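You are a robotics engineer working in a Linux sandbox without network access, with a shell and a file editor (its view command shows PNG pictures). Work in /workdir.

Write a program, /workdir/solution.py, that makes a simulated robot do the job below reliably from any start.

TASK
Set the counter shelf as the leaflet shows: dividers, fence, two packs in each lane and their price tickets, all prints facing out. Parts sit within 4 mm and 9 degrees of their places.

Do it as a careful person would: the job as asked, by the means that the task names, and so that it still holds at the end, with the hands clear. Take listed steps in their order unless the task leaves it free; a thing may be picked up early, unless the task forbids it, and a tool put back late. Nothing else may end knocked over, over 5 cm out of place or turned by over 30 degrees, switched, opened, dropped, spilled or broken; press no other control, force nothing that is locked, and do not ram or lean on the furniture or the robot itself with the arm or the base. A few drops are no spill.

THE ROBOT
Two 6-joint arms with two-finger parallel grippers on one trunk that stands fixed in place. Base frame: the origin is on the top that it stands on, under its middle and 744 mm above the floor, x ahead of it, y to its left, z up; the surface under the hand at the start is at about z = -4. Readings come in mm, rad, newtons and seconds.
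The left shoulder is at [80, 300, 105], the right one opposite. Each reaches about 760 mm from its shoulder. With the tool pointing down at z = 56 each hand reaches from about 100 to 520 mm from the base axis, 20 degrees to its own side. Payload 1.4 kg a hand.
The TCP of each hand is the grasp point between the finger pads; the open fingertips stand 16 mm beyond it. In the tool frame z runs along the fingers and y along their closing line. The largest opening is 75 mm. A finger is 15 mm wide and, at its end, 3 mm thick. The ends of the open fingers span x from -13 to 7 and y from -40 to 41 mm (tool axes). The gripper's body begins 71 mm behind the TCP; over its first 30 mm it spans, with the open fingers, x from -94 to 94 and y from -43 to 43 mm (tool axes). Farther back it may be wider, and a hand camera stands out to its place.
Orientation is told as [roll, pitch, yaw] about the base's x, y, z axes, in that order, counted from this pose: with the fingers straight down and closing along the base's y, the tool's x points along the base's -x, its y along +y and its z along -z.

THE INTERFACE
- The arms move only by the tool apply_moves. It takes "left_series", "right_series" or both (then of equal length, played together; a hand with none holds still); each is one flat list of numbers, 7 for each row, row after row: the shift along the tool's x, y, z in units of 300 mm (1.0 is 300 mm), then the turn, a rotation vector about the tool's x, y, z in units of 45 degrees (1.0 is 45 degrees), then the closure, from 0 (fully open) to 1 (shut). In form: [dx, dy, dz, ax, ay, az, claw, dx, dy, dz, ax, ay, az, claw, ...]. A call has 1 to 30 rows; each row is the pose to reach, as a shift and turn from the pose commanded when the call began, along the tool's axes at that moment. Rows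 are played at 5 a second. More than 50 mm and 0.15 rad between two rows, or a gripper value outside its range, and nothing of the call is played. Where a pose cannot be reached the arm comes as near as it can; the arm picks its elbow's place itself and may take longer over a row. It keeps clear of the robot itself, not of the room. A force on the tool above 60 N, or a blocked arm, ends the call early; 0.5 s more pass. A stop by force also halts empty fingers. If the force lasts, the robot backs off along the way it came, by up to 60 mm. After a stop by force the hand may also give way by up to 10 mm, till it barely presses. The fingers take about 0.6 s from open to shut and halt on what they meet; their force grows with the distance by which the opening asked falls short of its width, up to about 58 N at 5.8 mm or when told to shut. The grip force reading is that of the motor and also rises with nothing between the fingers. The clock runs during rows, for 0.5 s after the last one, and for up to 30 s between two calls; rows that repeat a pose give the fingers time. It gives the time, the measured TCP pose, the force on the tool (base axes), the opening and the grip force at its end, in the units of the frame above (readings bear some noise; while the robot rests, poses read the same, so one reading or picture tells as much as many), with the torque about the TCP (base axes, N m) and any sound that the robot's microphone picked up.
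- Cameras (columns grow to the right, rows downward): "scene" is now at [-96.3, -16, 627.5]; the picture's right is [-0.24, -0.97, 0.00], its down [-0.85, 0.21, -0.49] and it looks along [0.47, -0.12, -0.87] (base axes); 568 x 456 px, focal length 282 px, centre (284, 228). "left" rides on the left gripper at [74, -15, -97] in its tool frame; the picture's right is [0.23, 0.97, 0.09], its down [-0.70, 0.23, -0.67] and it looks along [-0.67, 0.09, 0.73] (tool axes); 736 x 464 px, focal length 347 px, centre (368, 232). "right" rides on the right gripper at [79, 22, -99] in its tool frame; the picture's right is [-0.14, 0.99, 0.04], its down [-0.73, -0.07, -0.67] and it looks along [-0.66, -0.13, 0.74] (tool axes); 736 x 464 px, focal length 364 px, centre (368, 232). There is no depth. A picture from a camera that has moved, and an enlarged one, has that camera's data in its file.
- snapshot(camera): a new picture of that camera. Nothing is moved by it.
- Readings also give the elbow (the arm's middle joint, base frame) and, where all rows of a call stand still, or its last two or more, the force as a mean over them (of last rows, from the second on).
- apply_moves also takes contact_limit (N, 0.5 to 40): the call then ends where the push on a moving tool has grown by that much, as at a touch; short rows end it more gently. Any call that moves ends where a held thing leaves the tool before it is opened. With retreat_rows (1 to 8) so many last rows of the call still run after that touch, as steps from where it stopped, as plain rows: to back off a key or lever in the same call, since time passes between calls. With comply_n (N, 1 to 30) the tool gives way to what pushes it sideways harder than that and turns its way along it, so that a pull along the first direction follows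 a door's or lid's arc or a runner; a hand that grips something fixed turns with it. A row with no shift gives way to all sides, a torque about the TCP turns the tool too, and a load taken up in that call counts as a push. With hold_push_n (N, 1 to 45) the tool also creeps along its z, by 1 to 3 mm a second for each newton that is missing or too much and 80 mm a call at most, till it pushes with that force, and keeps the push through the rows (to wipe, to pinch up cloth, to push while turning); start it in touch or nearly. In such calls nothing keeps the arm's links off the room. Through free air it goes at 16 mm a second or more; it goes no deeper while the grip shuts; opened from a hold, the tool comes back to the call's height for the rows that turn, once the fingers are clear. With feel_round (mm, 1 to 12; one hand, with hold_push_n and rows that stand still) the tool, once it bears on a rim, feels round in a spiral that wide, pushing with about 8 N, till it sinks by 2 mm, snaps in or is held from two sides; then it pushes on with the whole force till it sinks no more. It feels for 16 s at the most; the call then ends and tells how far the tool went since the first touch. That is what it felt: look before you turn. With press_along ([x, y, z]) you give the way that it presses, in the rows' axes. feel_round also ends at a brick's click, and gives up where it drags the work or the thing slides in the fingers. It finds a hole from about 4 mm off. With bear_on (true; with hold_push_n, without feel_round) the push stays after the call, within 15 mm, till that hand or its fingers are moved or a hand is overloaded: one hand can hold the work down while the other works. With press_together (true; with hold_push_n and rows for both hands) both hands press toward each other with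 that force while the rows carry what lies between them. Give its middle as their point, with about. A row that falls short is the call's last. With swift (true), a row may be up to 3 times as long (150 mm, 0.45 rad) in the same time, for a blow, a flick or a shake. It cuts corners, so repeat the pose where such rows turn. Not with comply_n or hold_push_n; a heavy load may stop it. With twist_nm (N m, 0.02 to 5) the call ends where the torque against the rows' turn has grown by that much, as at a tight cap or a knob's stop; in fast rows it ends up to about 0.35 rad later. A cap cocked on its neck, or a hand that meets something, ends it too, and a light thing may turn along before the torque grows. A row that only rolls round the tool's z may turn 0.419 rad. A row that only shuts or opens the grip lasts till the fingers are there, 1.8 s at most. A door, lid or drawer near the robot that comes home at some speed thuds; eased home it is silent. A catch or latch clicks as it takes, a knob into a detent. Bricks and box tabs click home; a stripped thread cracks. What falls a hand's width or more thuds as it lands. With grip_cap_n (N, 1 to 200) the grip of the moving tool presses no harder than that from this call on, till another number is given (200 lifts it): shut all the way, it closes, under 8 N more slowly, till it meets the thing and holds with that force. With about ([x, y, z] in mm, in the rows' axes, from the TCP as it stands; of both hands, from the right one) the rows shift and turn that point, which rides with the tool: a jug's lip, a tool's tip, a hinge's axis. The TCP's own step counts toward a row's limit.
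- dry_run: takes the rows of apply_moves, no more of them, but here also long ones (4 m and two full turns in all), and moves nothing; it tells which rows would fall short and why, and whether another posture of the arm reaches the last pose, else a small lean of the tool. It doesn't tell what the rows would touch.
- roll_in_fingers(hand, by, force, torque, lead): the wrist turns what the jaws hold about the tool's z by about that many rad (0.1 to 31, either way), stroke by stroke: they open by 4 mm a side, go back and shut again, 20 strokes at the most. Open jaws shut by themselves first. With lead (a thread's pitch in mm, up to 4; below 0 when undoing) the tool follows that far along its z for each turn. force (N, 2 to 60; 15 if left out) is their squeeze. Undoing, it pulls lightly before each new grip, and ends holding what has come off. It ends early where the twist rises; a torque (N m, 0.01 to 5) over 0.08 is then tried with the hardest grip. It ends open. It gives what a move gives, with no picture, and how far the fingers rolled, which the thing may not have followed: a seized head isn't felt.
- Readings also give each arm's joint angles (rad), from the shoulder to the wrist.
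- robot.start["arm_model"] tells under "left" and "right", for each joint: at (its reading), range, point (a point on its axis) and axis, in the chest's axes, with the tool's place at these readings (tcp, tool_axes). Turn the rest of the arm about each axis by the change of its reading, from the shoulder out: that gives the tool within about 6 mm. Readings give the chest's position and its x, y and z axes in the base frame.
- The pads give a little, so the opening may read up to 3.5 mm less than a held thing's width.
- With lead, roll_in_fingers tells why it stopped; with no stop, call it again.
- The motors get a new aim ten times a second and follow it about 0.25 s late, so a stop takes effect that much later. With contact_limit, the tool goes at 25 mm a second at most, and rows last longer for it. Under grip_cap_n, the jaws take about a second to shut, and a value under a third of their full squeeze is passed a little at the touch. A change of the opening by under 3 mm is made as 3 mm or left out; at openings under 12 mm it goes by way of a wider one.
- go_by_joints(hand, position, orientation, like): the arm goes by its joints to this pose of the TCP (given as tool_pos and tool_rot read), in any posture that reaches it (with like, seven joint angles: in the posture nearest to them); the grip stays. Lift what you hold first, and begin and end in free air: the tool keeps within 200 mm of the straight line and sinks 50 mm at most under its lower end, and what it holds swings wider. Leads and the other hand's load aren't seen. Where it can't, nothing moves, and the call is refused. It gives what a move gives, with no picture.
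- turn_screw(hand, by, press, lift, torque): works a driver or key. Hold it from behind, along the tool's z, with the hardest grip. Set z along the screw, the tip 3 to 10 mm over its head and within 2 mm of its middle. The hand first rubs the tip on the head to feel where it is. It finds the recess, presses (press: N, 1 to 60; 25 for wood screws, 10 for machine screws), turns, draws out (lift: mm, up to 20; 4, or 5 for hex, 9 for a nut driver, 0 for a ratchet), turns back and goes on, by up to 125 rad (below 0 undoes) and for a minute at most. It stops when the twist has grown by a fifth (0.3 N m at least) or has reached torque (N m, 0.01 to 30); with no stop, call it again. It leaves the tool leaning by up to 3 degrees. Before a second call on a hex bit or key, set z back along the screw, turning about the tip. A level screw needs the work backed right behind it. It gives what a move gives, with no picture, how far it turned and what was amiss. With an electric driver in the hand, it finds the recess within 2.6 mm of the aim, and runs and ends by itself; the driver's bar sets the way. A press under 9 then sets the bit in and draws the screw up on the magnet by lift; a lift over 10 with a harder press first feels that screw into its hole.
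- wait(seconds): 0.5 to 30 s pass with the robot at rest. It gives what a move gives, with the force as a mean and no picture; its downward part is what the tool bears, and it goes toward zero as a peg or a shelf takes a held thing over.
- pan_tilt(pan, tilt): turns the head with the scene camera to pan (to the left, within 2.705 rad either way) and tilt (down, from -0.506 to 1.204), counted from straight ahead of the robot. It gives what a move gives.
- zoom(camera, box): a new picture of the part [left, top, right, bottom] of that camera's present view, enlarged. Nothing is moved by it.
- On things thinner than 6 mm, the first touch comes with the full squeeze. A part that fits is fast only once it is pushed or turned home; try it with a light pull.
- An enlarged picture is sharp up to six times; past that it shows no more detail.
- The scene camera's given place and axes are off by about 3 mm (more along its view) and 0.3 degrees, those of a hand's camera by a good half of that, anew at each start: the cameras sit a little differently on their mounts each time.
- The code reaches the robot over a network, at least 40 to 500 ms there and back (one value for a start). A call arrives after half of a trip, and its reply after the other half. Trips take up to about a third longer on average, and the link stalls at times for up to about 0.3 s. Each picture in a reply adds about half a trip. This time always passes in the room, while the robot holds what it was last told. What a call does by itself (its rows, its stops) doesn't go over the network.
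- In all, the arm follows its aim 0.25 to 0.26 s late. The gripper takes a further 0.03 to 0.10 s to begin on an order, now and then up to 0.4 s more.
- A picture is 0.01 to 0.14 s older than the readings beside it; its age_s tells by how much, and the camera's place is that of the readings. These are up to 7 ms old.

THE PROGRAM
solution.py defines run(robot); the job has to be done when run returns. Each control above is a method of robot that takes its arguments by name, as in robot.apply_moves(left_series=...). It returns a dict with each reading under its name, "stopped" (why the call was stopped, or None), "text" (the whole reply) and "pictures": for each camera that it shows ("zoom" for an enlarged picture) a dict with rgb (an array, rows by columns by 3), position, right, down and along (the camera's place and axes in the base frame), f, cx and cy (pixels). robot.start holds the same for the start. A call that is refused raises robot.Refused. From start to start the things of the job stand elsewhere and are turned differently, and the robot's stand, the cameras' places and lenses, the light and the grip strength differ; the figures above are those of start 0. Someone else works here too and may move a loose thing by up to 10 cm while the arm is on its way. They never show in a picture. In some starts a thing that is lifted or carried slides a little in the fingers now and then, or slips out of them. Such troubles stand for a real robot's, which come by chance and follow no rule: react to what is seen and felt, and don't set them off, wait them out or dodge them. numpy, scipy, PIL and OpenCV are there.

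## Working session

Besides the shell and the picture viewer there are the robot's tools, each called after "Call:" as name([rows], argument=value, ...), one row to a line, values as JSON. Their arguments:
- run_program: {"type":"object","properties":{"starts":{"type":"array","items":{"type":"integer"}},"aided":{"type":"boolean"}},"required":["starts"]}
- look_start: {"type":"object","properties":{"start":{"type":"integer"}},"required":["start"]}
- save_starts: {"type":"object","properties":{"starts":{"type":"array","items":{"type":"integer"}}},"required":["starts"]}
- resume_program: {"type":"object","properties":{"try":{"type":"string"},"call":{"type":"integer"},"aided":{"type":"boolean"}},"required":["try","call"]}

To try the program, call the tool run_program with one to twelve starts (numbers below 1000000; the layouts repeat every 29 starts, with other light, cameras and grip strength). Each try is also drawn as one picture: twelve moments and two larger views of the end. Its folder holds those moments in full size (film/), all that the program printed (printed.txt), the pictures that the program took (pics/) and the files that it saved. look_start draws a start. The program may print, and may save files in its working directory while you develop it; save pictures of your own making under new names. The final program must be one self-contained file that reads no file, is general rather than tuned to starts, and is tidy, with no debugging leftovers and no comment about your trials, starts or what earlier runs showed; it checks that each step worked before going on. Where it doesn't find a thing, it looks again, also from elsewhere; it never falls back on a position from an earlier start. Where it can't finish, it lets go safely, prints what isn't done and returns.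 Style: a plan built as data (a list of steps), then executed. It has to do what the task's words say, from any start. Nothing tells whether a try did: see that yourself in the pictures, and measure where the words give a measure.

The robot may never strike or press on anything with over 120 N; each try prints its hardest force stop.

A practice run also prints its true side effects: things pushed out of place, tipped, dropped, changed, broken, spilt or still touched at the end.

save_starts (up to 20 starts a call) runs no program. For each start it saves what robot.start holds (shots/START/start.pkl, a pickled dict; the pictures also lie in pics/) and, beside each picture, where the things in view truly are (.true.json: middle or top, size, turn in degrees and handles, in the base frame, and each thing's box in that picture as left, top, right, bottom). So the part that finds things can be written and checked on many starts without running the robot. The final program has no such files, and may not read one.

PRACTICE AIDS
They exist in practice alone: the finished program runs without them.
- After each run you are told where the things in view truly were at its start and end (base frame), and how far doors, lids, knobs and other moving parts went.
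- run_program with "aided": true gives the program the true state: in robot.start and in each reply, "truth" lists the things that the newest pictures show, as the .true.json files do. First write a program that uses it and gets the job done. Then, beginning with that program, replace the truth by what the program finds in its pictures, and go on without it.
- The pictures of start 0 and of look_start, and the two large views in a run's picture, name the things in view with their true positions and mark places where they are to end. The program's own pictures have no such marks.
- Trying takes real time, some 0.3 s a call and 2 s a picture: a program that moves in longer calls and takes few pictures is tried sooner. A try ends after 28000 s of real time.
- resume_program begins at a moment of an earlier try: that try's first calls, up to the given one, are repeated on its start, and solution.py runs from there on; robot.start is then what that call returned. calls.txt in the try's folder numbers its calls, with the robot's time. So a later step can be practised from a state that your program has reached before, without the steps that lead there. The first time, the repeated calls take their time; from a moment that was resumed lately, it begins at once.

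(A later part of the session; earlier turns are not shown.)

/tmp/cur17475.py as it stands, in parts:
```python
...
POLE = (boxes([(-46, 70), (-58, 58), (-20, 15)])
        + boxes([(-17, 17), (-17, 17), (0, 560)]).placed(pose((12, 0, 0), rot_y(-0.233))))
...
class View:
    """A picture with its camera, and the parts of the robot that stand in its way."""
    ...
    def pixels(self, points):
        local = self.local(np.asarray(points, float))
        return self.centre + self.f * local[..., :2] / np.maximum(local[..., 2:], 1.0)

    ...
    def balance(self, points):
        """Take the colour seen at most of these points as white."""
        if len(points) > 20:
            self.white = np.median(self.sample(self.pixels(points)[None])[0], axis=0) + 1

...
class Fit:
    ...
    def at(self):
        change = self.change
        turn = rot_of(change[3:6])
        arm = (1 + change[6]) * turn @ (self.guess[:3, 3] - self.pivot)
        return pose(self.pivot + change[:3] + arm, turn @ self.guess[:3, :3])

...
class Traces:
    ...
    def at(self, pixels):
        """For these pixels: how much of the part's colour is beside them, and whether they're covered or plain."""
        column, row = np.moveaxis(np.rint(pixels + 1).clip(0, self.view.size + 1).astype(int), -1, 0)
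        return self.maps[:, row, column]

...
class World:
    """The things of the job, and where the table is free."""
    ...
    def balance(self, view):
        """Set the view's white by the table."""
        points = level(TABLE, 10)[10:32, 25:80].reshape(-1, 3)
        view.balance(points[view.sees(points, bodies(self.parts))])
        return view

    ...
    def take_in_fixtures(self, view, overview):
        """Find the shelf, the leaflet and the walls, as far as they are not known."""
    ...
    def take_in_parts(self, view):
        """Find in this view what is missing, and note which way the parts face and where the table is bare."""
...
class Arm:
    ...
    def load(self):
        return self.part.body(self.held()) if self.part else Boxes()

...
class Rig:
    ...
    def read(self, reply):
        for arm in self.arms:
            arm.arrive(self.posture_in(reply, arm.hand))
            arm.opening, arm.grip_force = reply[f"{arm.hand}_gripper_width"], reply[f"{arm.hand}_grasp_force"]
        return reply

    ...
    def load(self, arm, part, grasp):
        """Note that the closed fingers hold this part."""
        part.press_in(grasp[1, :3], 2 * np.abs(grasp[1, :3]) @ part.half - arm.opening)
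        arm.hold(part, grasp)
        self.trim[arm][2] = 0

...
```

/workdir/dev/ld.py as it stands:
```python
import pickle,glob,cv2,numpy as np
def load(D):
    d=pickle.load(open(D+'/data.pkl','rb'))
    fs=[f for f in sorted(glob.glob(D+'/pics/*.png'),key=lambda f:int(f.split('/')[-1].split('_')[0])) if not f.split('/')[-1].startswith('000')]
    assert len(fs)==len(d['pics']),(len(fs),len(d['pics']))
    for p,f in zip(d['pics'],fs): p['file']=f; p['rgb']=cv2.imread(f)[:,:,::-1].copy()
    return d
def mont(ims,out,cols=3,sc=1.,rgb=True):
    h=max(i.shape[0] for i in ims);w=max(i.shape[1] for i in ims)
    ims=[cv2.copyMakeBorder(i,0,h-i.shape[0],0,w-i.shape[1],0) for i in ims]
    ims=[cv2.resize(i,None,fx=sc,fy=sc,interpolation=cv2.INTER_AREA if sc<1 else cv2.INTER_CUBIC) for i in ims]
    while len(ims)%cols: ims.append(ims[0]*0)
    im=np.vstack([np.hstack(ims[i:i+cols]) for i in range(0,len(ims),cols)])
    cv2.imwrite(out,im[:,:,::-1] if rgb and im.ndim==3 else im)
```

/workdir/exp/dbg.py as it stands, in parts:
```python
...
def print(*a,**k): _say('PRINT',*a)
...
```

```bash
cd /workdir; cat runs/045_start104/printed.txt; ls runs/045_start104; ls runs/045_start104/pics | grep png | head -20; cat dev/pics.py; cat dev/m.py; cat exp/dbg.py
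```

```text
Setback: no orange ticket is to be seen.
Setback: no orange ticket is to be seen.
Setback: no orange ticket is to be seen.
Setback: no orange ticket is to be seen.
Setback: no orange ticket is to be seen.
Setback: no orange ticket is to be seen.
Setback: no orange ticket is to be seen.
Setback: no orange ticket is to be seen.
Setback: no orange ticket is to be seen.
Setback: no orange ticket is to be seen.
Setback: no orange ticket is to be seen.
Setback: no orange ticket is to be seen.
Setback: no orange ticket is to be seen.
Setback: no orange ticket is to be seen.
Setback: no orange ticket is to be seen.
Not done: orange ticket (tickets).
calls.txt
film
film.png
pics
printed.txt
solution.py
000_left.png
000_right.png
000_scene.png
011_zoom.png
012_zoom.png
013_zoom.png
014_zoom.png
016_zoom.png
017_zoom.png
018_zoom.png
019_zoom.png
020_zoom.png
021_zoom.png
022_zoom.png
023_zoom.png
024_zoom.png
025_zoom.png
026_zoom.png
027_zoom.png
028_scene.png
"""pics.py run t0 t1 cols scale [pattern] [every]: the pictures taken between two times"""
import sys,glob,re; sys.path.insert(0,'/workdir/dev')
from ld import *
D='/workdir/runs/'+sys.argv[1]; t={int(l.split()[0]):float(l.split()[1]) for l in open(D+'/calls.txt') if l[0].isdigit()}
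fs=sorted(glob.glob(D+'/pics/*.png'),key=lambda f:int(f.split('/')[-1].split('_')[0])); n=lambda f:int(f.split('/')[-1].split('_')[0])
shots=[int(l.split()[0]) for l in open(D+'/calls.txt') if l[0].isdigit() and l.split()[3] in('snapshot','zoom')]
fs=[f for f in fs if n(f)>0]; assert len(fs)==len(shots),(len(fs),len(shots))
sel=[(f,c) for f,c in zip(fs,shots) if float(sys.argv[2])<=t[c]<=float(sys.argv[3]) and re.search(sys.argv[6] if len(sys.argv)>6 else '.',f)][::int(sys.argv[7]) if len(sys.argv)>7 else 1]
ims=[]
for f,c in sel:
    i=cv2.imread(f); cv2.putText(i,f"{f.split('/')[-1][:-4]} c{c} {t[c]:.0f}s",(4,30),0,1.1,(0,0,255),3); ims.append(i)
print(len(ims)); mont(ims,'/workdir/v/a.png',int(sys.argv[4]),float(sys.argv[5]),False)
import sys,glob; sys.path.insert(0,'/workdir/dev')
from ld import *
D=glob.glob('/workdir/runs/'+sys.argv[1])[0]; cols=int(sys.argv[2]); sc=float(sys.argv[3]); fs=[]
for n in sys.argv[4:]:
    if '_start' in n: D=glob.glob('/workdir/runs/'+n)[0]
    else: fs+=sorted(glob.glob(f'{D}/f{int(n):03d}*.jpg' if n.isdigit() else f'{D}/{n}'))
ims=[cv2.imread(f) for f in fs]
for i,f in zip(ims,fs): cv2.putText(i,f.split('start')[-1],(4,18),0,.6,(0,0,255),2)
mont(ims,'/workdir/v/a.png',cols,sc,False)


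# ---- debug layer (not in the final file)
import pickle, traceback, time
np.set_printoptions(precision=1, suppress=True, linewidth=220)
class D: w=None; t=0; n=0; truth=[]; fit=None; calls=0; last=None; limit=99; real=0; most=2200; steps=0
def _wrap(cls,name,after):
    f=getattr(cls,name)
    def g(self,*a,**k):
        try: r=f(self,*a,**k)
        except Setback: after(self,'FAIL',*a,**k); raise
        after(self,r,*a,**k); return r
    setattr(cls,name,g)
def _p6(T): return np.r_[T[:3,3],np.degrees(vector_of(T[:3,:3]))]
def _say(*a):
    with open('log.txt','a') as f: _print(f'{D.t:6.0f} c{D.calls}',*a,file=f)
_print=print
def print(*a,**k): _say('PRINT',*a)
_KIND={'shelf divider':'divider','front fence':'fence','tape pack':'red pack','crayon box':'yellow pack','chalk box':'blue pack','glue stick pack':'orange pack'}
class _Spy:
    def __init__(s,r): s._r=r; s.start=r.start; s.Refused=r.Refused
    def __getattr__(s,n):
        f=getattr(s._r,n)
        def g(*a,**k):
            D.calls+=1; D.real+=n!='dry_run'
            if D.real==D.most: raise _Stop
            r=f(*a,**k)
            with open('replies.pkl','ab') as o: pickle.dump((D.calls,n,k,{a:b for a,b in r.items() if a not in('pictures','truth')},{c:{a:b for a,b in p.items() if a!='rgb'} for c,p in r.get('pictures',{}).items()}),o)
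            if r.get('truth'):
                D.truth=r['truth']
                with open('truth.txt','a') as o: _print(D.calls,__import__('json').dumps(r['truth']),file=o)
            if r.get('stopped'): _say('STOPPED',r['stopped'])
            for line in r.get('text','').splitlines():
                if any(w in line.lower() for w in ('sound','thud','click','heard')): _say('SOUND',line[:200])
            return r
        return g
def _judge(robot):
    seen=[]
    w=D.w.world; rig=D.w.rig
    if not w.lanes: return
    for part in ([(85,120),(-70,-55),(20,50)],[(85,120),(-190,-60),(20,50)],[(-160,160),(-80,80),(0,130)]):
        rig.close_view(boxes(part).placed(w.shelf.at,w.shelf.scale)); t=D.truth
        for x in (t['things'] if isinstance(t,dict) else t):
            if not any(x['name']==y['name'] and np.allclose(x.get('centre',0),y.get('centre',0),atol=2) for y in seen): seen.append(x)
    sh=[x for x in seen if x['name']=='counter shelf']
    if not sh: return
    sh=sh[0]; k=sh['size'][0]/285.6; S=pose((*sh['centre'][:2],sh['foot_top_z'][0]),rot_z(math.radians(sh['yaw']))); out=[]; good=0
    for st in build_plan(w.lanes):
        name=(st.colour+' ' if st.colour else '')+st.kind; best=None
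        for x in seen:
            if _KIND.get(x['name'],x['name'].replace(' price',''))==name:
                d=apply(inverse(S),x['centre'])-np.array([st.x*k,st.y*k,15*k+x['size'][2]/2]); a=(x['yaw']-sh['yaw']+180)%360-180
                if st.kind in('divider','fence'): a=(a+90)%180-90
                if best is None or np.linalg.norm(d)<np.linalg.norm(best[0]): best=(d,a,x['tilt'])
        ok=best is not None and np.linalg.norm(best[0])<3.6 and abs(best[1])<8 and best[2]<8; good+=ok
        _say('JUDGE',name,best,ok)
        if not ok and len(out)<2: out.append(f'{name} {best and (best[0].round(1).tolist(),*best[1:])}')
    _print('judge',good,out[:5])
def _shot(fit,tag):
    D.n+=1
    for k,v in enumerate(fit.views):
        im=v.rgb.copy(); P,W,B,_=fit.edges(v)
        if len(P):
            _,o,c=v.edge_offsets(P,W,B,2); g=c*np.exp(-(o/1.2)**2)>.4
            for u,ok in zip(v.pixels(P),g): cv2.circle(im,tuple(map(int,u*16)),12,(0,255,0) if ok else (255,0,255),-1,cv2.LINE_AA,4)
        cv2.imwrite(f'f{D.n:03d}{tag}{k}.jpg',im[:,:,::-1],[1,80])
    return f'#{D.n} s{fit.support:.2f}/{fit.seen}'
def _set(s,r,*a,**k): D.fit=s
_wrap(Fit,'refine',_set); _wrap(Fit,'search',_set)
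def _read(s,r,*a): D.t=r['time']; D.last=r
_wrap(Rig,'read',_read)
def _init(s,r,*a): D.w=s
_wrap(Worker,'__init__',_init)
def _err(part,at):
    """estimate minus truth, in the shelf's axes"""
    t=D.truth; t=t['things'] if isinstance(t,dict) else t; w=D.w.world
    for x in t:
        if x['name']=='counter shelf' and 'centre' in x: D.sh=x
    c=[x for x in t if 'centre' in x and _KIND.get(x['name'],x['name'].replace(' price',''))==str(part)]
    if not c or at is None or not hasattr(D,'sh'): return ''
    k=D.sh['size'][0]/285.6; S=pose((*D.sh['centre'][:2],D.sh['centre'][2]-64*k),rot_z(math.radians(D.sh['yaw'])))
    mine=(inverse(w.shelf.at)@at)[:3,3]*k/w.shelf.scale
    d,x=min(((mine-apply(inverse(S),x['centre']),x) for x in c),key=lambda e:np.linalg.norm(e[0]))
    return f"ERR {d} t{x['tilt']}"
_ch=lambda:D.fit.change[:6]*[1,1,1,57,57,57]
_wrap(Arm,'locate',lambda s,r,v,sc,noise:_say('  locate' if noise>1 else '  shelf',s.hand[0],r,_shot(D.fit,'loc') if not r or s.sightings<6 or noise<1 else f's{D.fit.support:.2f}/{D.fit.seen}',_ch()))
_wrap(Arm,'watch_part',lambda s,r,*a:_say('  part',r,s.errors[SLIDE]*[1,1,1,57,57,57]))
_wrap(Scout,'watch_shelf',lambda s,r,*a:(r=='FAIL' or D.fit.support<.65 or np.abs(D.fit.change[:2]).max()>.6) and _say('  watch',_shot(D.fit,'w'),D.fit.change[[0,1,5]]*[1,1,57]))
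_wrap(Scout,'refit',lambda s,r,p,*a,**k:_say('  refit',p,r,_shot(D.fit,'re'),_ch(),f'front {p.front:.1f}'+f' top {p.top:.1f}'*int(p.top<99),p.seat is not None and _p6(p.seat),_err(p,p.at)))
def _hold(s,r,*a,**k):
    m=s.move; T=m.arm.tool()@m.arm.held()
    _say('  hold',m.part.kind,_p6(m.arm.held()@m.grip.tool),'foot',_p6(inverse(m.target.at@pose(-UP*m.part.half[2]))@T@pose(-UP*m.part.half[2])),_err(m.part,T),'F',D.last[m.arm.hand+'_force'])
_wrap(Worker,'check_hold',_hold)
_wrap(Rig,'glide',lambda s,r,arm,P:_say('  glide',len(P),'off',(arm.tool(arm.q)-arm.tool(P[-1]))[:3,3],'trim',s.trim[arm]))
_wrap(Rig,'open_to',lambda s,r,arm,o,*a:_say('  open',round(o,1),arm.opening,D.last[arm.hand+'_grasp_force']))
_wrap(Scout,'survey',lambda s,r,*a:_say('survey missing',[str(p) for p in s.world.missing]))
_wrap(Scout,'search',lambda s,r,*a:_say('search missing',[str(p) for p in s.world.missing]))
_wrap(Scout,'hunt',lambda s,r,p:_say('HUNT',p,p.at is not None and (p.at[:3,3].round(),p.at[2,:3].round(2).tolist()),f'top {p.top:.1f} front {p.front:.1f}',_err(p,p.at)))
_any=find_anyhow
def find_anyhow(views,p,*a):
    m,at=_any(views,p,*a); _say('  anyhow',p,len(views),round(m,2),at is not None and at[:3,3].round(),_err(p,at)); return m,at
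_choose=choose_next_move
def choose_next_move(world,arms,parts,*a,**k):
    m=_choose(world,arms,parts,*a,**k); D.n+=1
    pickle.dump(_plain((world,arms,parts,a)),open(f'state{D.n:03d}.pkl','wb')) if m is None else 0
    _say('MOVE',parts[0],m and (m.arm.hand,'shelf' if m.target.seat is not None else 'relay' if m.target.at[2,2]>.9 else 'roll',round(float(m.cost),1),m.source and m.source.at[:2,3].round().tolist(),m.target.at[:2,3].round().tolist(),'z',m.grip.tool[:3,2].round(2).tolist(),'y',m.grip.tool[:3,1].round().tolist()))
    return m
def _plain(o):
    if isinstance(o,(World,Arm,Thing,Boxes,Shape,Grip,Move,Site)): return {'__c':type(o).__name__,'__id':id(o),**{k:_plain(v) for k,v in vars(o).items() if k!='is_allowed'}}
    if isinstance(o,(list,tuple)): return [_plain(v) for v in o]
    return o
_carry=work_at
class _Stop(BaseException): pass
def work_at(worker,step,*a):
    if step.is_done(worker.world): return True
    if D.steps>=D.limit: raise _Stop
    D.steps+=1; r=_carry(worker,step,*a); _say('STEP',step.kind,step.colour,step.is_done(worker.world)); return r
_run=run
def run(robot):
    spy=_Spy(robot); pickle.dump(robot.start,open('start.pkl','wb'))
    try: _run(spy)
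    except _Stop: pass
    except Exception: traceback.print_exc(file=__import__('sys').stdout,limit=-3); _say(traceback.format_exc())
    for a in D.w.rig.arms: _say(a.hand,a.errors[:20]*np.repeat([1000,1,1000,1,1000],[8,3,3,3,3]))
    _print('cpu',round(time.process_time()),'calls',D.calls)
    if D.truth:
        _judge(robot); robot.pan_tilt(pan=2.6,tilt=-.5)
```

```bash
cd /workdir; sed -n 290,306p src/74_scout.py; sed -n 1,72p src/75_work.py
```

```text
                self.world.note_facing(view, [each for each in unsure if self.refit(each, [view], 1.5)])

    def review(self):
        """Measure anew where the parts in the shelf are, from above and with the scene camera."""
        world, shelf = self.world, self.world.shelf
        points, blockers = apply(shelf.at, shelf.shape.rows[::12, :3] * shelf.scale), bodies(world.known).grown(-1)

        def merit(view):
            return view.sees(points, blockers, 20).mean() ** 2 / np.linalg.norm(view.eye - shelf.at[:3, 3])

        views = [self.look_at_shelf(self.go_to_lookout(merit))]
        self.park()
        views.append(world.balance(self.watch_shelf()))
        for part in world.seated:
            spread = 2.0 if part.kind == "pack" else 0.5
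            if self.refit(part, views, spread) is False:
                self.look_closer(part, spread)


# ---------------------------------------------------------------------------
# Taking and placing
# ---------------------------------------------------------------------------

# The red and the orange packs are light cartons that dent easily. Below 8 N the fingers close unevenly.
GRIP_FORCE = {"red pack": 8.2, "orange pack": 8.2, "pack": 12, "divider": 35, "fence": 45, "ticket": 30}
# From this height on a part is so far in its slot that it slides home when it is let go.
SLIDES_HOME = {"divider": 6.0, "fence": 6.5, "ticket": 3.5}
# Where to aim, along and across a part, at each try to set it down.
AIMS = np.array([(0, 0, 0), (0, 0, 0), (0, 1.2, 0), (0, -1.2, 0), (1.8, 0, 0), (-1.8, 0, 0)])


class Worker(Scout):
    """Carries out moves."""

    def __init__(self, robot):
        super().__init__(robot)
        self.move = None
        self.way_out = None  # the shift that frees the hand, while it is among things

    @property
    def is_holding(self):
        return any(arm.part for arm in self.rig.arms)

    def postures(self, site):
        postures = site.postures(self.move.arm, self.move.grip, margin=0.02, lean=0.1)
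        if postures is None:
            raise Setback(f"the {self.move.arm.hand} arm can't reach")
        return postures

    def open_to(self, opening):
        part = self.move.part
        self.rig.open_to(self.move.arm, opening, GRIP_FORCE.get(str(part), GRIP_FORCE[part.kind]))

    def open_at(self, site):
        """Open the fingers as far as the room at this site allows."""
        arm, width = self.move.arm, self.move.grip.width
        space = Room(self.world, arm, [self.move.part]).gaps(self.postures(site)[:2], width + LEAST_PLAY)[:, 1].min()
        self.open_to(width + np.clip(space + LEAST_PLAY / 2, LEAST_PLAY, MOST_PLAY))

    def fingers_hold(self):
        arm, width = self.move.arm, self.move.grip.width
        return arm.grip_force > 1.5 and max(1.5, width - 6) < arm.opening < width + 3

    def find_again(self, spread):
        """Check that the part to be taken is where the move has it."""
        arm, part, planned = self.move.arm, self.move.part, self.move.part.at
        view = self.look(arm)
        if (not self.refit(part, [view], spread)
                and self.refit(part, [view, self.scene_view_of(part, planned)], spread) is False):
            self.world.lose(part)
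            raise Setback(f"the {part} is not where it was")
        self.world.note_facing(view, [part])
        if gap(planned, part.at)[1] > 1:
            raise Setback(f"the {part} faces the other way")

    def take(self, move):
        """Go to a part, close in on it by the hand's camera, grip it and lift it clear."""
        arm, part, grip = move.arm, move.part, move.grip
        self.move = move
        self.arrive(arm, self.postures(move.source)[1])
        self.open_at(move.source)
        self.find_again(3.5)
        self.way_out, aim = move.source.way_out(grip), grip.tool @ move.source.slant
        for shift, across in ((move.source.way_out(grip, 6), 2), (0 * UP, 1.3)):
            for _ in range(3):
                self.rig.settle(arm, self.line(arm, shifted(part.at @ aim, shift), FINGERTIP, 4))
                self.find_again(1.5)
                off = np.abs((inverse(arm.tool()) @ shifted(part.at @ aim, shift))[:3, 3]) / (3, across, 2.5)
                if off.max() < 1:
```

```bash
cd /workdir; cat src/70_rig.py; sed -n 1,75p src/30_vision.py; head -70 runs/045_start104/calls.txt | cut -c1-150
```

```text
# ---------------------------------------------------------------------------
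# Driving the robot
# ---------------------------------------------------------------------------

# How far friction lets each joint trail its aim. Shaking the aim by this much brings the joint onto it.
FRICTION = np.array([4, 18, -14, 11, 12, 10]) / 1000
# How far each joint gives under a torque, in rad for each N mm.
COMPLIANCE = 1e-3 / np.array([80, 80, 80, 25, 25, 25])
# The lift, in N, that an arm needs with each kind of part in its hand.
LIFT = {None: 0.3, "pack": 1.2, "divider": 0.5, "fence": 0.7, "ticket": 0.4}
# By how much a squeezed carton widens again when it is let go.
SPRING_BACK = 1.3


class Setback(Exception):
    """Something went otherwise than planned; the job takes stock and tries again."""


class Rig:
    """The robot's controls, in terms of postures and views."""

    def __init__(self, robot):
        self.robot, self.pictures = robot, robot.start["pictures"]
        mounts = [inverse(forward(hand, self.posture_in(robot.start, hand))) @ camera_pose(self.pictures[hand])
                  for hand in HANDS]
        self.arms = [Arm(hand, mount, self.is_allowed) for hand, mount in zip(HANDS, mounts)]
        self.read(robot.start)
        self.aim = {arm: arm.q for arm in self.arms}
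        self.trim = {arm: np.zeros(3) for arm in self.arms}  # a learnt shift in x and y, and a further lift in N
        self.closure = dict.fromkeys(self.arms, 0.0)
        self.adrift = set(self.arms)  # the arms whose aims are only roughly known

    @staticmethod
    def posture_in(reply, hand):
        j, side = reply[f"{hand}_joint angles"], 1 if hand == "left" else -1
        return np.array([-side * j[0], j[1], j[3], j[4], side * (j[5] - math.pi / 2), side * j[6]])

    def read(self, reply):
        for arm in self.arms:
            arm.arrive(self.posture_in(reply, arm.hand))
            arm.opening, arm.grip_force = reply[f"{arm.hand}_gripper_width"], reply[f"{arm.hand}_grasp_force"]
        return reply

    def wake(self, arm):
        """Raise an arm from where it starts, and park it."""
        self.pin(arm, arm.q - (0, 0.12, 0, 0, 0, 0))
        q = self.aim[arm]
        self.travel(arm, [q, np.array([q[0], q[1] - 0.4, 1.25, 1.3, 0, q[5]]), PARKED])

    def pin(self, arm, q):
        """Go by the joints to a posture close by, so that the arm's aim is known exactly."""
        tool = forward(arm.hand, q)
        position, angles = tool[:3, 3], Rotation.from_matrix(tool[:3, :3] @ TOOL_DOWN).as_euler("xyz")
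        with suppress(self.robot.Refused):
            self.read(self.robot.go_by_joints(hand=arm.hand, position=position.tolist(), orientation=angles.tolist()))
            self.aim[arm] = q
            self.adrift.discard(arm)

    def series(self, arm, postures):
        """The rows that take the arm from its present aim through these postures."""
        rows, undo = [], inverse(forward(arm.hand, self.aim[arm]))
        for q in postures:
            step = undo @ forward(arm.hand, q)
            rows += [*step[:3, 3] / 300, *vector_of(step[:3, :3]) * 4 / math.pi, self.closure[arm]]
        return {f"{arm.hand}_series": list(map(float, rows))}

    def is_allowed(self, arm, q):
        """Ask the robot, without moving, whether the arm may take this posture."""
        corners = self.aim[arm], READY, np.r_[q[0], 0.25, 1.6, 1.1, q[4:]], q
        way = [each for a, b in zip(corners, corners[1:]) for each in np.linspace(a, b, 4)[1:]]
        way += [q - FRICTION / 2, q + FRICTION / 2]
        with suppress(self.robot.Refused):
            return "short" not in self.robot.dry_run(**self.series(arm, way))["text"]
        return False

    def play(self, arm, postures, **options):
        """Aim the arm at these postures in turn; a stop is a setback."""
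        for first in range(0, len(postures), 30):
            some = postures[first:first + 30]
            try:
                reply = self.read(self.robot.apply_moves(**self.series(arm, some), **options))
            except self.robot.Refused as refusal:
                raise Setback(f"a move was refused: {refusal}") from refusal
            ends_short = f" {len(some)} (row" in reply["text"] or way_length([arm.q, some[-1]]) > 15
            trouble = reply["stopped"] or ("out of reach" in reply["text"] and ends_short and "it fell short")
            self.aim[arm] = some[-1]
            if trouble:
                self.aim, self.adrift = {each: each.q for each in self.arms}, set(self.arms)
                raise Setback(f"the {arm.hand} arm: {trouble}")

    def trimmed(self, arm, q):
        """The aim that brings the arm to this posture in spite of its sag."""
        rates, (x, y, lift) = jacobian(arm.hand, q), self.trim[arm]
        shift = np.linalg.lstsq(rates, [x, y, 0, 0, 0, 0], rcond=None)[0].clip(-0.04, 0.04)
        return (q + shift + COMPLIANCE * rates[2] * (lift + LIFT[arm.part and arm.part.kind])).clip(Q_LOW, Q_HIGH)

    def follow(self, arm, postures):
        self.play(arm, [self.trimmed(arm, q) for q in postures])

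    def travel(self, arm, corners):
        """Go through free air by these postures, of which the first is the present one."""
        if arm in self.adrift or np.abs(self.trim[arm][:2]).max() > 2.5:
            self.trim[arm] *= 0
            self.pin(arm, self.trimmed(arm, arm.q))
        corners = [self.aim[arm], *corners[1:]]
        self.follow(arm, [q for a, b in zip(corners, corners[1:]) for q in steps_between(arm.hand, a, b)])

    def glide(self, arm, postures):
        """Go slowly through these postures, shaking off the joints' friction. Returns how far off the last it rests."""
        strengths = np.r_[np.ones(len(postures)), np.linspace(1.5, 0.45, 8), 0]
        shakes = np.outer(strengths * (-1.0) ** np.arange(len(strengths)), FRICTION)
        self.follow(arm, [*postures, *[postures[-1]] * 9] + shakes)
        return (arm.tool() - arm.tool(postures[-1]))[:3, 3]

    def settle(self, arm, postures):
        """Glide through free air, and learn from how far off the arm came to rest."""
        off = self.glide(arm, postures)
        if np.any(np.abs(off) > (8, 8, 18)):
            self.trim[arm] *= 0
            self.adrift.add(arm)
            raise Setback(f"something holds the {arm.hand} arm back")
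        steady = 0.8 * off - 0.5 * off.clip((-1, -1, -2), (1, 1, 2))
        give = COMPLIANCE @ jacobian(arm.hand, arm.q)[2] ** 2
        self.trim[arm] = (self.trim[arm] - steady / (1, 1, give)).clip((-5, -5, -1), (5, 5, 4))

    def load(self, arm, part, grasp):
        """Note that the closed fingers hold this part."""
        part.press_in(grasp[1, :3], 2 * np.abs(grasp[1, :3]) @ part.half - arm.opening)
        arm.hold(part, grasp)
        self.trim[arm][2] = 0

    def unload(self, arm):
        arm.part.press_in(arm.grasp[1, :3], -SPRING_BACK)
        arm.hold(None)
        self.trim[arm][2] = 0

    def open_to(self, arm, opening, force):
        self.closure[arm] = 1 - min(opening / FULL_OPENING, 1.0)
        self.play(arm, [self.aim[arm]] * 3, grip_cap_n=force)

    def body(self):
        """The robot as it stands now."""
        return POLE + joined(stand_body(arm.hand) + arm_body(arm.hand, arm.q + arm.bend(arm.q, arm.errors)).grown(5)
                             + gripper_body(arm.opening, arm.mount[:3, 3]).placed(arm.tool()).grown(2)
                             for arm in self.arms)

    def hand_view(self, arm):
        picture = self.robot.snapshot(camera=arm.hand)["pictures"][arm.hand]
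        fingers = fingers_body(arm.opening).placed(arm.tool()).grown(1.5)
        return View(picture, arm.camera(), fingers + POLE + joined(
            stand_body(each.hand) + arm_body(each.hand, each.q)[:3] for each in self.arms))

    def zoom(self, corner, share):
        size = np.array(self.pictures["scene"]["rgb"].shape[1::-1])
        box = np.r_[corner * size, (corner + share) * size]
        return self.robot.zoom(camera="scene", box=box.tolist())["pictures"]["zoom"]

    def close_view(self, body):
        """The scene camera's view, enlarged round these boxes."""
        whole = View(self.pictures["scene"])
        places = whole.pixels(body.corners().reshape(-1, 3)) / whole.size
        share = np.clip(np.ptp(places, axis=0).max(), 1 / 6, 1)
        corner = ((places.min(axis=0) + places.max(axis=0) - share) / 2).clip(0, 1 - share)
        return View(self.zoom(corner, share), blockers=self.body())

    def overview(self):
        return View(self.robot.snapshot(camera="scene")["pictures"]["scene"], blockers=self.body())

    def sharp_overview(self):
        """The scene camera's whole view, pieced together from enlarged pictures."""
        tiles = [[self.zoom(np.array([column, row]) / 4, 0.25) for column in range(4)] for row in range(4)]
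        pieced = {**tiles[0][0], "rgb": np.vstack([np.hstack([tile["rgb"] for tile in row]) for row in tiles])}
        return View(pieced, blockers=self.body())


# ---------------------------------------------------------------------------
# Pictures, and fitting shapes to their edges
# ---------------------------------------------------------------------------

DIRECTIONS = 12
FINEST = 1.8  # in pixels to the mm; the shapes are not true to more than that


def camera_pose(picture):
    axes = np.column_stack([picture["right"], picture["down"], picture["along"]])
    return pose(picture["position"], Rotation.from_matrix(axes).as_matrix())


class View:
    """A picture with its camera, and the parts of the robot that stand in its way."""

    def __init__(self, picture, at=None, blockers=Boxes()):
        self.at = camera_pose(picture) if at is None else at
        self.rgb = np.ascontiguousarray(picture["rgb"], dtype=np.uint8)
        self.f = float(picture["f"])
        self.centre = np.array([picture["cx"], picture["cy"]]) - 0.5
        self.size = np.array(self.rgb.shape[1::-1])
        self.blockers = blockers
        self.white = np.full(3, 150.0)

    @property
    def eye(self):
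        return self.at[:3, 3]

    def move_to(self, at):
        self.at, self.blockers = at, self.blockers.placed(at @ inverse(self.at))

    def local(self, points):
        return (points - self.eye) @ self.at[:3, :3]

    def pixels(self, points):
        local = self.local(np.asarray(points, float))
        return self.centre + self.f * local[..., :2] / np.maximum(local[..., 2:], 1.0)

    def shows(self, points, border=0):
        pixels = self.pixels(points)
        inside = np.all((pixels >= border) & (pixels <= self.size - 1 - border), axis=-1)
        return inside & (self.local(points)[..., 2] > 20)

    def sees(self, points, blockers=Boxes(), border=0):
        return self.shows(points, border) & ~(self.blockers + blockers).hide(self.eye, points).any(axis=1)

    def flow(self, points):
        """How each point's pixel changes as the point moves: N x 2 x 3."""
        local = self.local(points)
        axes = self.at[:3, :3].T
        slope = (local[:, :2] / local[:, 2:])[:, :, None]
        return (axes[None, :2] - slope * axes[2]) * (self.f / local[:, 2])[:, None, None]

    def rays(self, pixels):
        flat = (np.asarray(pixels, float) - self.centre) / self.f
        return np.concatenate([flat, np.ones_like(flat[..., :1])], axis=-1) @ self.at[:3, :3].T

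    def at_height(self, pixels, z):
        rays = self.rays(pixels)
        return self.eye + rays * (z - self.eye[2]) / rays[..., 2:]

    def sample(self, pixels):
        """The picture's colours at a 2-d array of pixel places."""
        return cv2.remap(self.rgb, pixels.astype(np.float32), None, cv2.INTER_LINEAR,
                         borderMode=cv2.BORDER_REPLICATE).astype(np.float32)

    def balance(self, points):
        """Take the colour seen at most of these points as white."""
        if len(points) > 20:
            self.white = np.median(self.sample(self.pixels(points)[None])[0], axis=0) + 1

    def tint(self, points):
1 0.9 s go_by_joints
2 5.8 s apply_moves
3 6.8 s go_by_joints
4 11.5 s apply_moves
5 12.8 s apply_moves
6 13.9 s apply_moves
7 14.8 s apply_moves
8 15.7 s apply_moves
9 15.9 s zoom
10 16.1 s zoom
11 16.5 s zoom
12 16.7 s zoom
13 17.0 s zoom
14 17.3 s zoom
15 17.6 s zoom
16 17.9 s zoom
17 18.1 s zoom
18 18.4 s zoom
19 18.7 s zoom
20 18.9 s zoom
21 19.2 s zoom
22 19.5 s zoom
23 19.8 s zoom
24 20.1 s zoom
25 20.3 s snapshot
26 34.6 s apply_moves
27 36.8 s apply_moves
28 37.0 s zoom
29 37.3 s zoom
30 37.5 s zoom
31 37.8 s zoom
32 38.1 s zoom
33 38.4 s zoom
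34 38.6 s zoom
35 38.9 s zoom
36 39.2 s zoom
37 39.5 s zoom
38 39.8 s zoom
39 40.1 s zoom
40 40.4 s zoom
41 40.7 s zoom
42 41.0 s zoom
43 41.3 s zoom
44 41.6 s snapshot
45 45.4 s apply_moves
46 47.6 s apply_moves
47 53.0 s apply_moves
48 53.1 s zoom
49 53.5 s snapshot
50 58.9 s apply_moves
51 59.1 s zoom
52 59.6 s snapshot
53 64.3 s apply_moves
54 64.5 s zoom
55 64.9 s snapshot
56 70.9 s apply_moves
57 71.1 s zoom
58 71.6 s snapshot
59 79.0 s apply_moves
60 80.9 s apply_moves
61 81.1 s zoom
62 81.4 s snapshot
63 87.4 s apply_moves
64 87.6 s snapshot
65 91.8 s apply_moves
66 92.0 s snapshot
67 98.2 s apply_moves
68 98.4 s snapshot
69 103.2 s apply_moves
70 103.4 s snapshot
```

```bash
cd /workdir; sed -n 75,100p src/30_vision.py; cat dev/ld.py; ls dev; cat runs/045_start104/pics/011_zoom.json; ls runs/045_start104/pics | grep png | sed -n 1,60p | tr '\n' ' '
```

```text
    def tint(self, points):
        """Hue (degrees, -60 to 300), saturation and brightness at these points."""
        if not len(points):
            return np.zeros((3, 0))
        pixels = self.pixels(points).reshape(len(points), -1, 2)
        rgb = sum(self.sample(pixels + 0.5 * corner[1:]) for corner in SIGNS[:4]) / (4 * self.white)
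        hue, saturation, brightness = cv2.split(cv2.cvtColor(rgb.astype(np.float32), cv2.COLOR_RGB2HSV))
        return np.reshape([(hue + 60) % 360 - 60, saturation, brightness], (3, *points.shape[:-1]))

    @cached_property
    def edge_maps(self):
        """For each edge direction, each pixel's distance (quarter pixels) from an edge that runs so."""
        xx = yy = xy = 0
        for channel in cv2.split(self.rgb):
            smooth = np.log(cv2.GaussianBlur(channel.astype(np.float32), (0, 0), 1.0) + 25)
            dx, dy = cv2.Sobel(smooth, cv2.CV_32F, 1, 0), cv2.Sobel(smooth, cv2.CV_32F, 0, 1)
            xx, yy, xy = xx + dx * dx, yy + dy * dy, xy + dx * dy
        angle, strength = 0.5 * np.arctan2(2 * xy, xx - yy), np.sqrt((xx + yy) / 3) * 1000
        floor = max(60.0, 2.2 * float(np.median(strength[::3, ::3])))
        rows, columns = np.nonzero(cv2.Canny((strength * np.cos(angle)).astype(np.int16),
                                             (strength * np.sin(angle)).astype(np.int16),
                                             floor, 1.5 * floor, L2gradient=True))
        maps = np.ones((DIRECTIONS, *angle.shape), np.uint8)
        for k, layer in enumerate(maps):
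            layer[rows, columns] = np.cos(2 * (angle[rows, columns] - k * math.pi / DIRECTIONS)) < 0.8
            layer[:] = np.minimum(4 * cv2.distanceTransform(layer, cv2.DIST_L2, 3).clip(0, 64) + 0.5, 255)
import pickle,glob,cv2,numpy as np
def load(D):
    d=pickle.load(open(D+'/data.pkl','rb'))
    fs=[f for f in sorted(glob.glob(D+'/pics/*.png'),key=lambda f:int(f.split('/')[-1].split('_')[0])) if not f.split('/')[-1].startswith('000')]
    assert len(fs)==len(d['pics']),(len(fs),len(d['pics']))
    for p,f in zip(d['pics'],fs): p['file']=f; p['rgb']=cv2.imread(f)[:,:,::-1].copy()
    return d
def mont(ims,out,cols=3,sc=1.,rgb=True):
    h=max(i.shape[0] for i in ims);w=max(i.shape[1] for i in ims)
    ims=[cv2.copyMakeBorder(i,0,h-i.shape[0],0,w-i.shape[1],0) for i in ims]
    ims=[cv2.resize(i,None,fx=sc,fy=sc,interpolation=cv2.INTER_AREA if sc<1 else cv2.INTER_CUBIC) for i in ims]
    while len(ims)%cols: ims.append(ims[0]*0)
    im=np.vstack([np.hstack(ims[i:i+cols]) for i in range(0,len(ims),cols)])
    cv2.imwrite(out,im[:,:,::-1] if rgb and im.ndim==3 else im)
a3.py
aim.py
aim2.py
armerr.py
b1.py
b2.py
b3.py
b4.py
ba.py
cache
d1.py
d20.py
d21.py
d6.py
d7.py
drops.py
e1.py
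ed.py
ek.py
errs.py
f1.py
f2.py
f3.py
f4.py
fit0.pkl
fit1.pkl
fpar.sh
g1.py
g2.py
g3.py
g4.py
give.py
gr2.py
gr3.py
grips.py
grips2.py
h1.py
h2.py
h3.py
jumps.py
k1.py
k2.py
ld.py
lg.sh
lib.py
lq.py
m.py
mk.sh
mkd.sh
mke.sh
mm.py
mont.py
n1.py
o1.py
o2.py
o3.py
o4.py
o5.py
o6.py
odd.py
old
p1.py
p2.py
p3.py
p4.py
par.sh
pics.py
r1.py
r2.py
r3.py
rd.py
rec
replay.py
replay2.py
replay3.py
rp.py
rq.py
rqs.py
s1.py
s2.py
s3.py
s4.py
s5.py
s6.py
s7.py
s8.py
same.py
shelfp.py
slides.py
st.py
sum.py
sv.py
t1.py
t2.py
t3.py
tr.py
trim.py
truth.pkl
tt.py
w1.py
w2.py
w3.py
wp.py
wq.py
wq2.py
wqs.py
{"position": [-105.8, -38.9, 628.5], "right": [-0.5833, -0.8122, 0.0], "down": [-0.7032, 0.5051, -0.5004], "along": [0.4064, -0.2919, -0.8658], "f": 907.3, "cx": 1136.0, "cy": 912.0, "age_s": 0.018}000_left.png 000_right.png 000_scene.png 011_zoom.png 012_zoom.png 013_zoom.png 014_zoom.png 016_zoom.png 017_zoom.png 018_zoom.png 019_zoom.png 020_zoom.png 021_zoom.png 022_zoom.png 023_zoom.png 024_zoom.png 025_zoom.png 026_zoom.png 027_zoom.png 028_scene.png 032_zoom.png 033_zoom.png 034_zoom.png 035_zoom.png 036_zoom.png 037_zoom.png 038_zoom.png 039_zoom.png 040_zoom.png 041_zoom.png 042_zoom.png 044_zoom.png 045_zoom.png 046_zoom.png 047_zoom.png 048_zoom.png 049_scene.png 055_zoom.png 056_right.png 059_zoom.png 060_right.png 063_zoom.png 064_right.png 067_zoom.png 068_right.png 072_zoom.png 073_right.png 076_right.png 078_right.png 081_right.png 083_right.png 086_right.png 089_right.png 090_zoom.png 091_scene.png 1004_zoom.png 1005_right.png 1010_zoom.png 1011_right.png 1015_zoom.png 
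```

View /workdir/runs/045_start104/film.png

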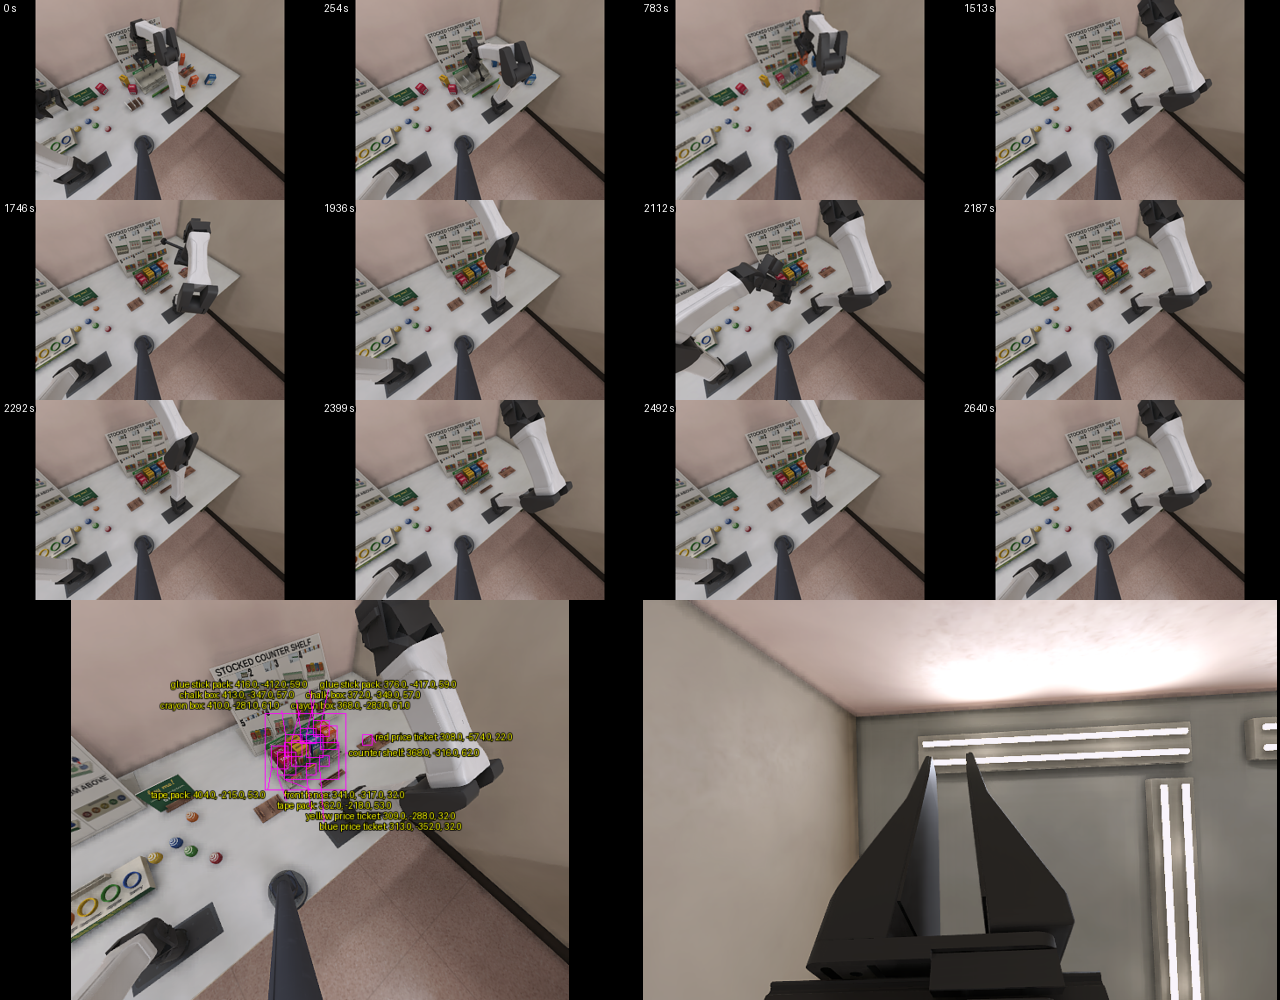

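```bash
cd /workdir; python dev/pics.py 045_start104 1500 1960 5 0.42 'right' 2
```

```text
4
```

View /workdir/v/a.png

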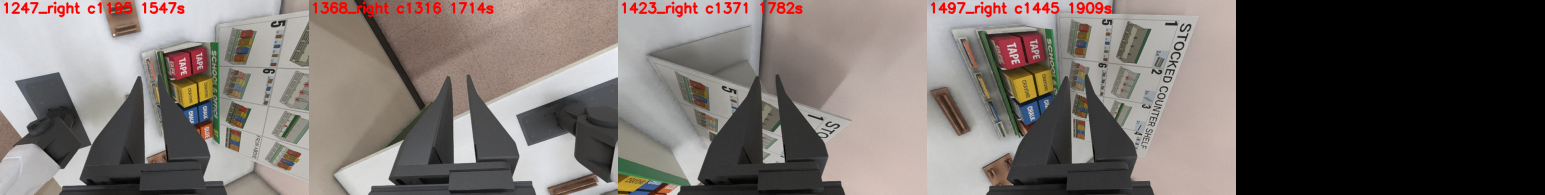

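```bash
cd /workdir; cat > dev/t104.py <<'E'
import sys,glob,json; sys.path.insert(0,'/workdir'); sys.path.insert(0,'/workdir/dev')
import numpy as np, cv2
src=''.join(open(f).read() for f in sorted(glob.glob('/workdir/src/*.py')))
import types; S=types.ModuleType('S'); sys.modules['S']=S; exec(compile(src,'src','exec'),S.__dict__)
from S import *
D='/workdir/runs/'+sys.argv[1]
fs=sorted(glob.glob(D+'/pics/*.png'),key=lambda f:int(f.split('/')[-1].split('_')[0]))[3:]
def pic(f):
    p=json.load(open(f[:-4]+'.json')); p['rgb']=cv2.imread(f)[:,:,::-1].copy(); return p
w=World()
fp=S.find_parts
def find_parts2(view,thing,*a):
    r=fp(view,thing,*a)
    if thing.kind=='ticket': print('   ',thing,[(round(m,2),round(h,1),at[:2,3].round().tolist()) for m,h,at in sorted(r,key=lambda x:-x[0])[:4]])
    return r
S.find_parts=find_parts2
for k in (0,17):
    if not fs[k+16].endswith('scene.png') or not all('zoom' in f for f in fs[k:k+16]): break
    t=[pic(f) for f in fs[k:k+16]]
    pieced={**t[0],'rgb':np.vstack([np.hstack([t[4*r+c]['rgb'] for c in range(4)]) for r in range(4)])}
    v=w.balance(View(pieced,blockers=POLE)); print('white',v.white)
    w.take_in_fixtures(v,View(pic(fs[k+16]),blockers=POLE)); w.take_in_parts(v)
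    for p in w.parts: print(p,p.at is not None and p.at[:3,3].round(),p.hue)
    T=[p for p in w.parts if p.kind=='ticket' and p.at is not None]
    u=v.pixels(np.mean([p.at[:3,3] for p in T],axis=0)).astype(int)
    cv2.imwrite(f'/workdir/v/t{k}.png',cv2.resize(v.rgb[u[1]-70:u[1]+70,u[0]-90:u[0]+90,::-1],None,fx=5,fy=5,interpolation=cv2.INTER_CUBIC))
E
python dev/t104.py 045_start104
```

```text
white [171.5 168.  167. ]
    red ticket [(0.79, 14.6, [268.0, -569.0]), (0.79, 14.5, [267.0, -568.0]), (0.79, 14.5, [268.0, -568.0]), (0.78, 14.5, [267.0, -568.0])]
    orange ticket [(0.31, 21.7, [361.0, 148.0]), (0.3, 21.9, [366.0, 132.0]), (0.3, 21.3, [363.0, 139.0]), (0.0, 0.0, [267.0, -606.0])]
    yellow ticket [(0.83, 38.9, [276.0, -649.0]), (0.81, 38.8, [276.0, -649.0]), (0.8, 38.8, [276.0, -649.0]), (0.57, 36.5, [265.0, -652.0])]
    blue ticket [(0.76, 211.1, [97.0, -641.0]), (0.71, 208.8, [308.0, -647.0]), (0.7, 208.7, [308.0, -648.0]), (0.69, 208.7, [308.0, -647.0])]
    orange ticket [(0.0, 0.0, [268.0, -608.0])]
divider [ 256. -110.   24.] 0.0
divider [268. -74.  24.] 0.0
divider [262. -39.  24.] 0.0
fence [ 241. -348.   18.] 123.76958465576172
red pack [498.  54.  34.] -12.4173583984375
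orange pack [ 156. -539.   40.] 13.192451477050781
yellow pack [ 460. -115.   42.] 41.70159149169922
blue pack [ 416. -570.   38.] 210.99005126953125
red pack [ 361. -130.   34.] -11.873138427734375
orange pack [ 395. -640.   40.] 13.410449981689453
yellow pack [ 142. -399.   42.] 42.940528869628906
blue pack False None
red ticket [ 268. -569.   18.] 14.605133056640625
orange ticket False None
yellow ticket [ 276. -649.   18.] 38.881385803222656
blue ticket [ 308. -647.   19.] 208.8191375732422
white [171. 169. 166.]
    orange ticket [(0.43, 32.4, [265.0, -607.0]), (0.37, 22.3, [364.0, 145.0]), (0.34, 20.4, [363.0, 142.0]), (0.33, 32.3, [259.0, -625.0])]
    orange ticket [(0.43, 32.4, [265.0, -607.0]), (0.33, 32.3, [259.0, -625.0])]
divider [ 256. -110.   24.] 0.0
divider [268. -74.  24.] 0.0
divider [262. -39.  24.] 0.0
fence [ 241. -348.   18.] 123.76958465576172
red pack [498.  54.  34.] -12.4173583984375
orange pack [ 156. -539.   40.] 13.192451477050781
yellow pack [ 460. -115.   42.] 41.70159149169922
blue pack [ 416. -570.   38.] 210.99005126953125
red pack [ 361. -130.   34.] -11.873138427734375
orange pack [ 395. -640.   40.] 13.410449981689453
yellow pack [ 142. -399.   42.] 42.940528869628906
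blue pack [  93. -661.   38.] 212.43386840820312
red ticket [ 268. -569.   18.] 14.605133056640625
orange ticket False None
yellow ticket [ 276. -649.   18.] 38.881385803222656
blue ticket [ 308. -647.   19.] 208.8191375732422
```

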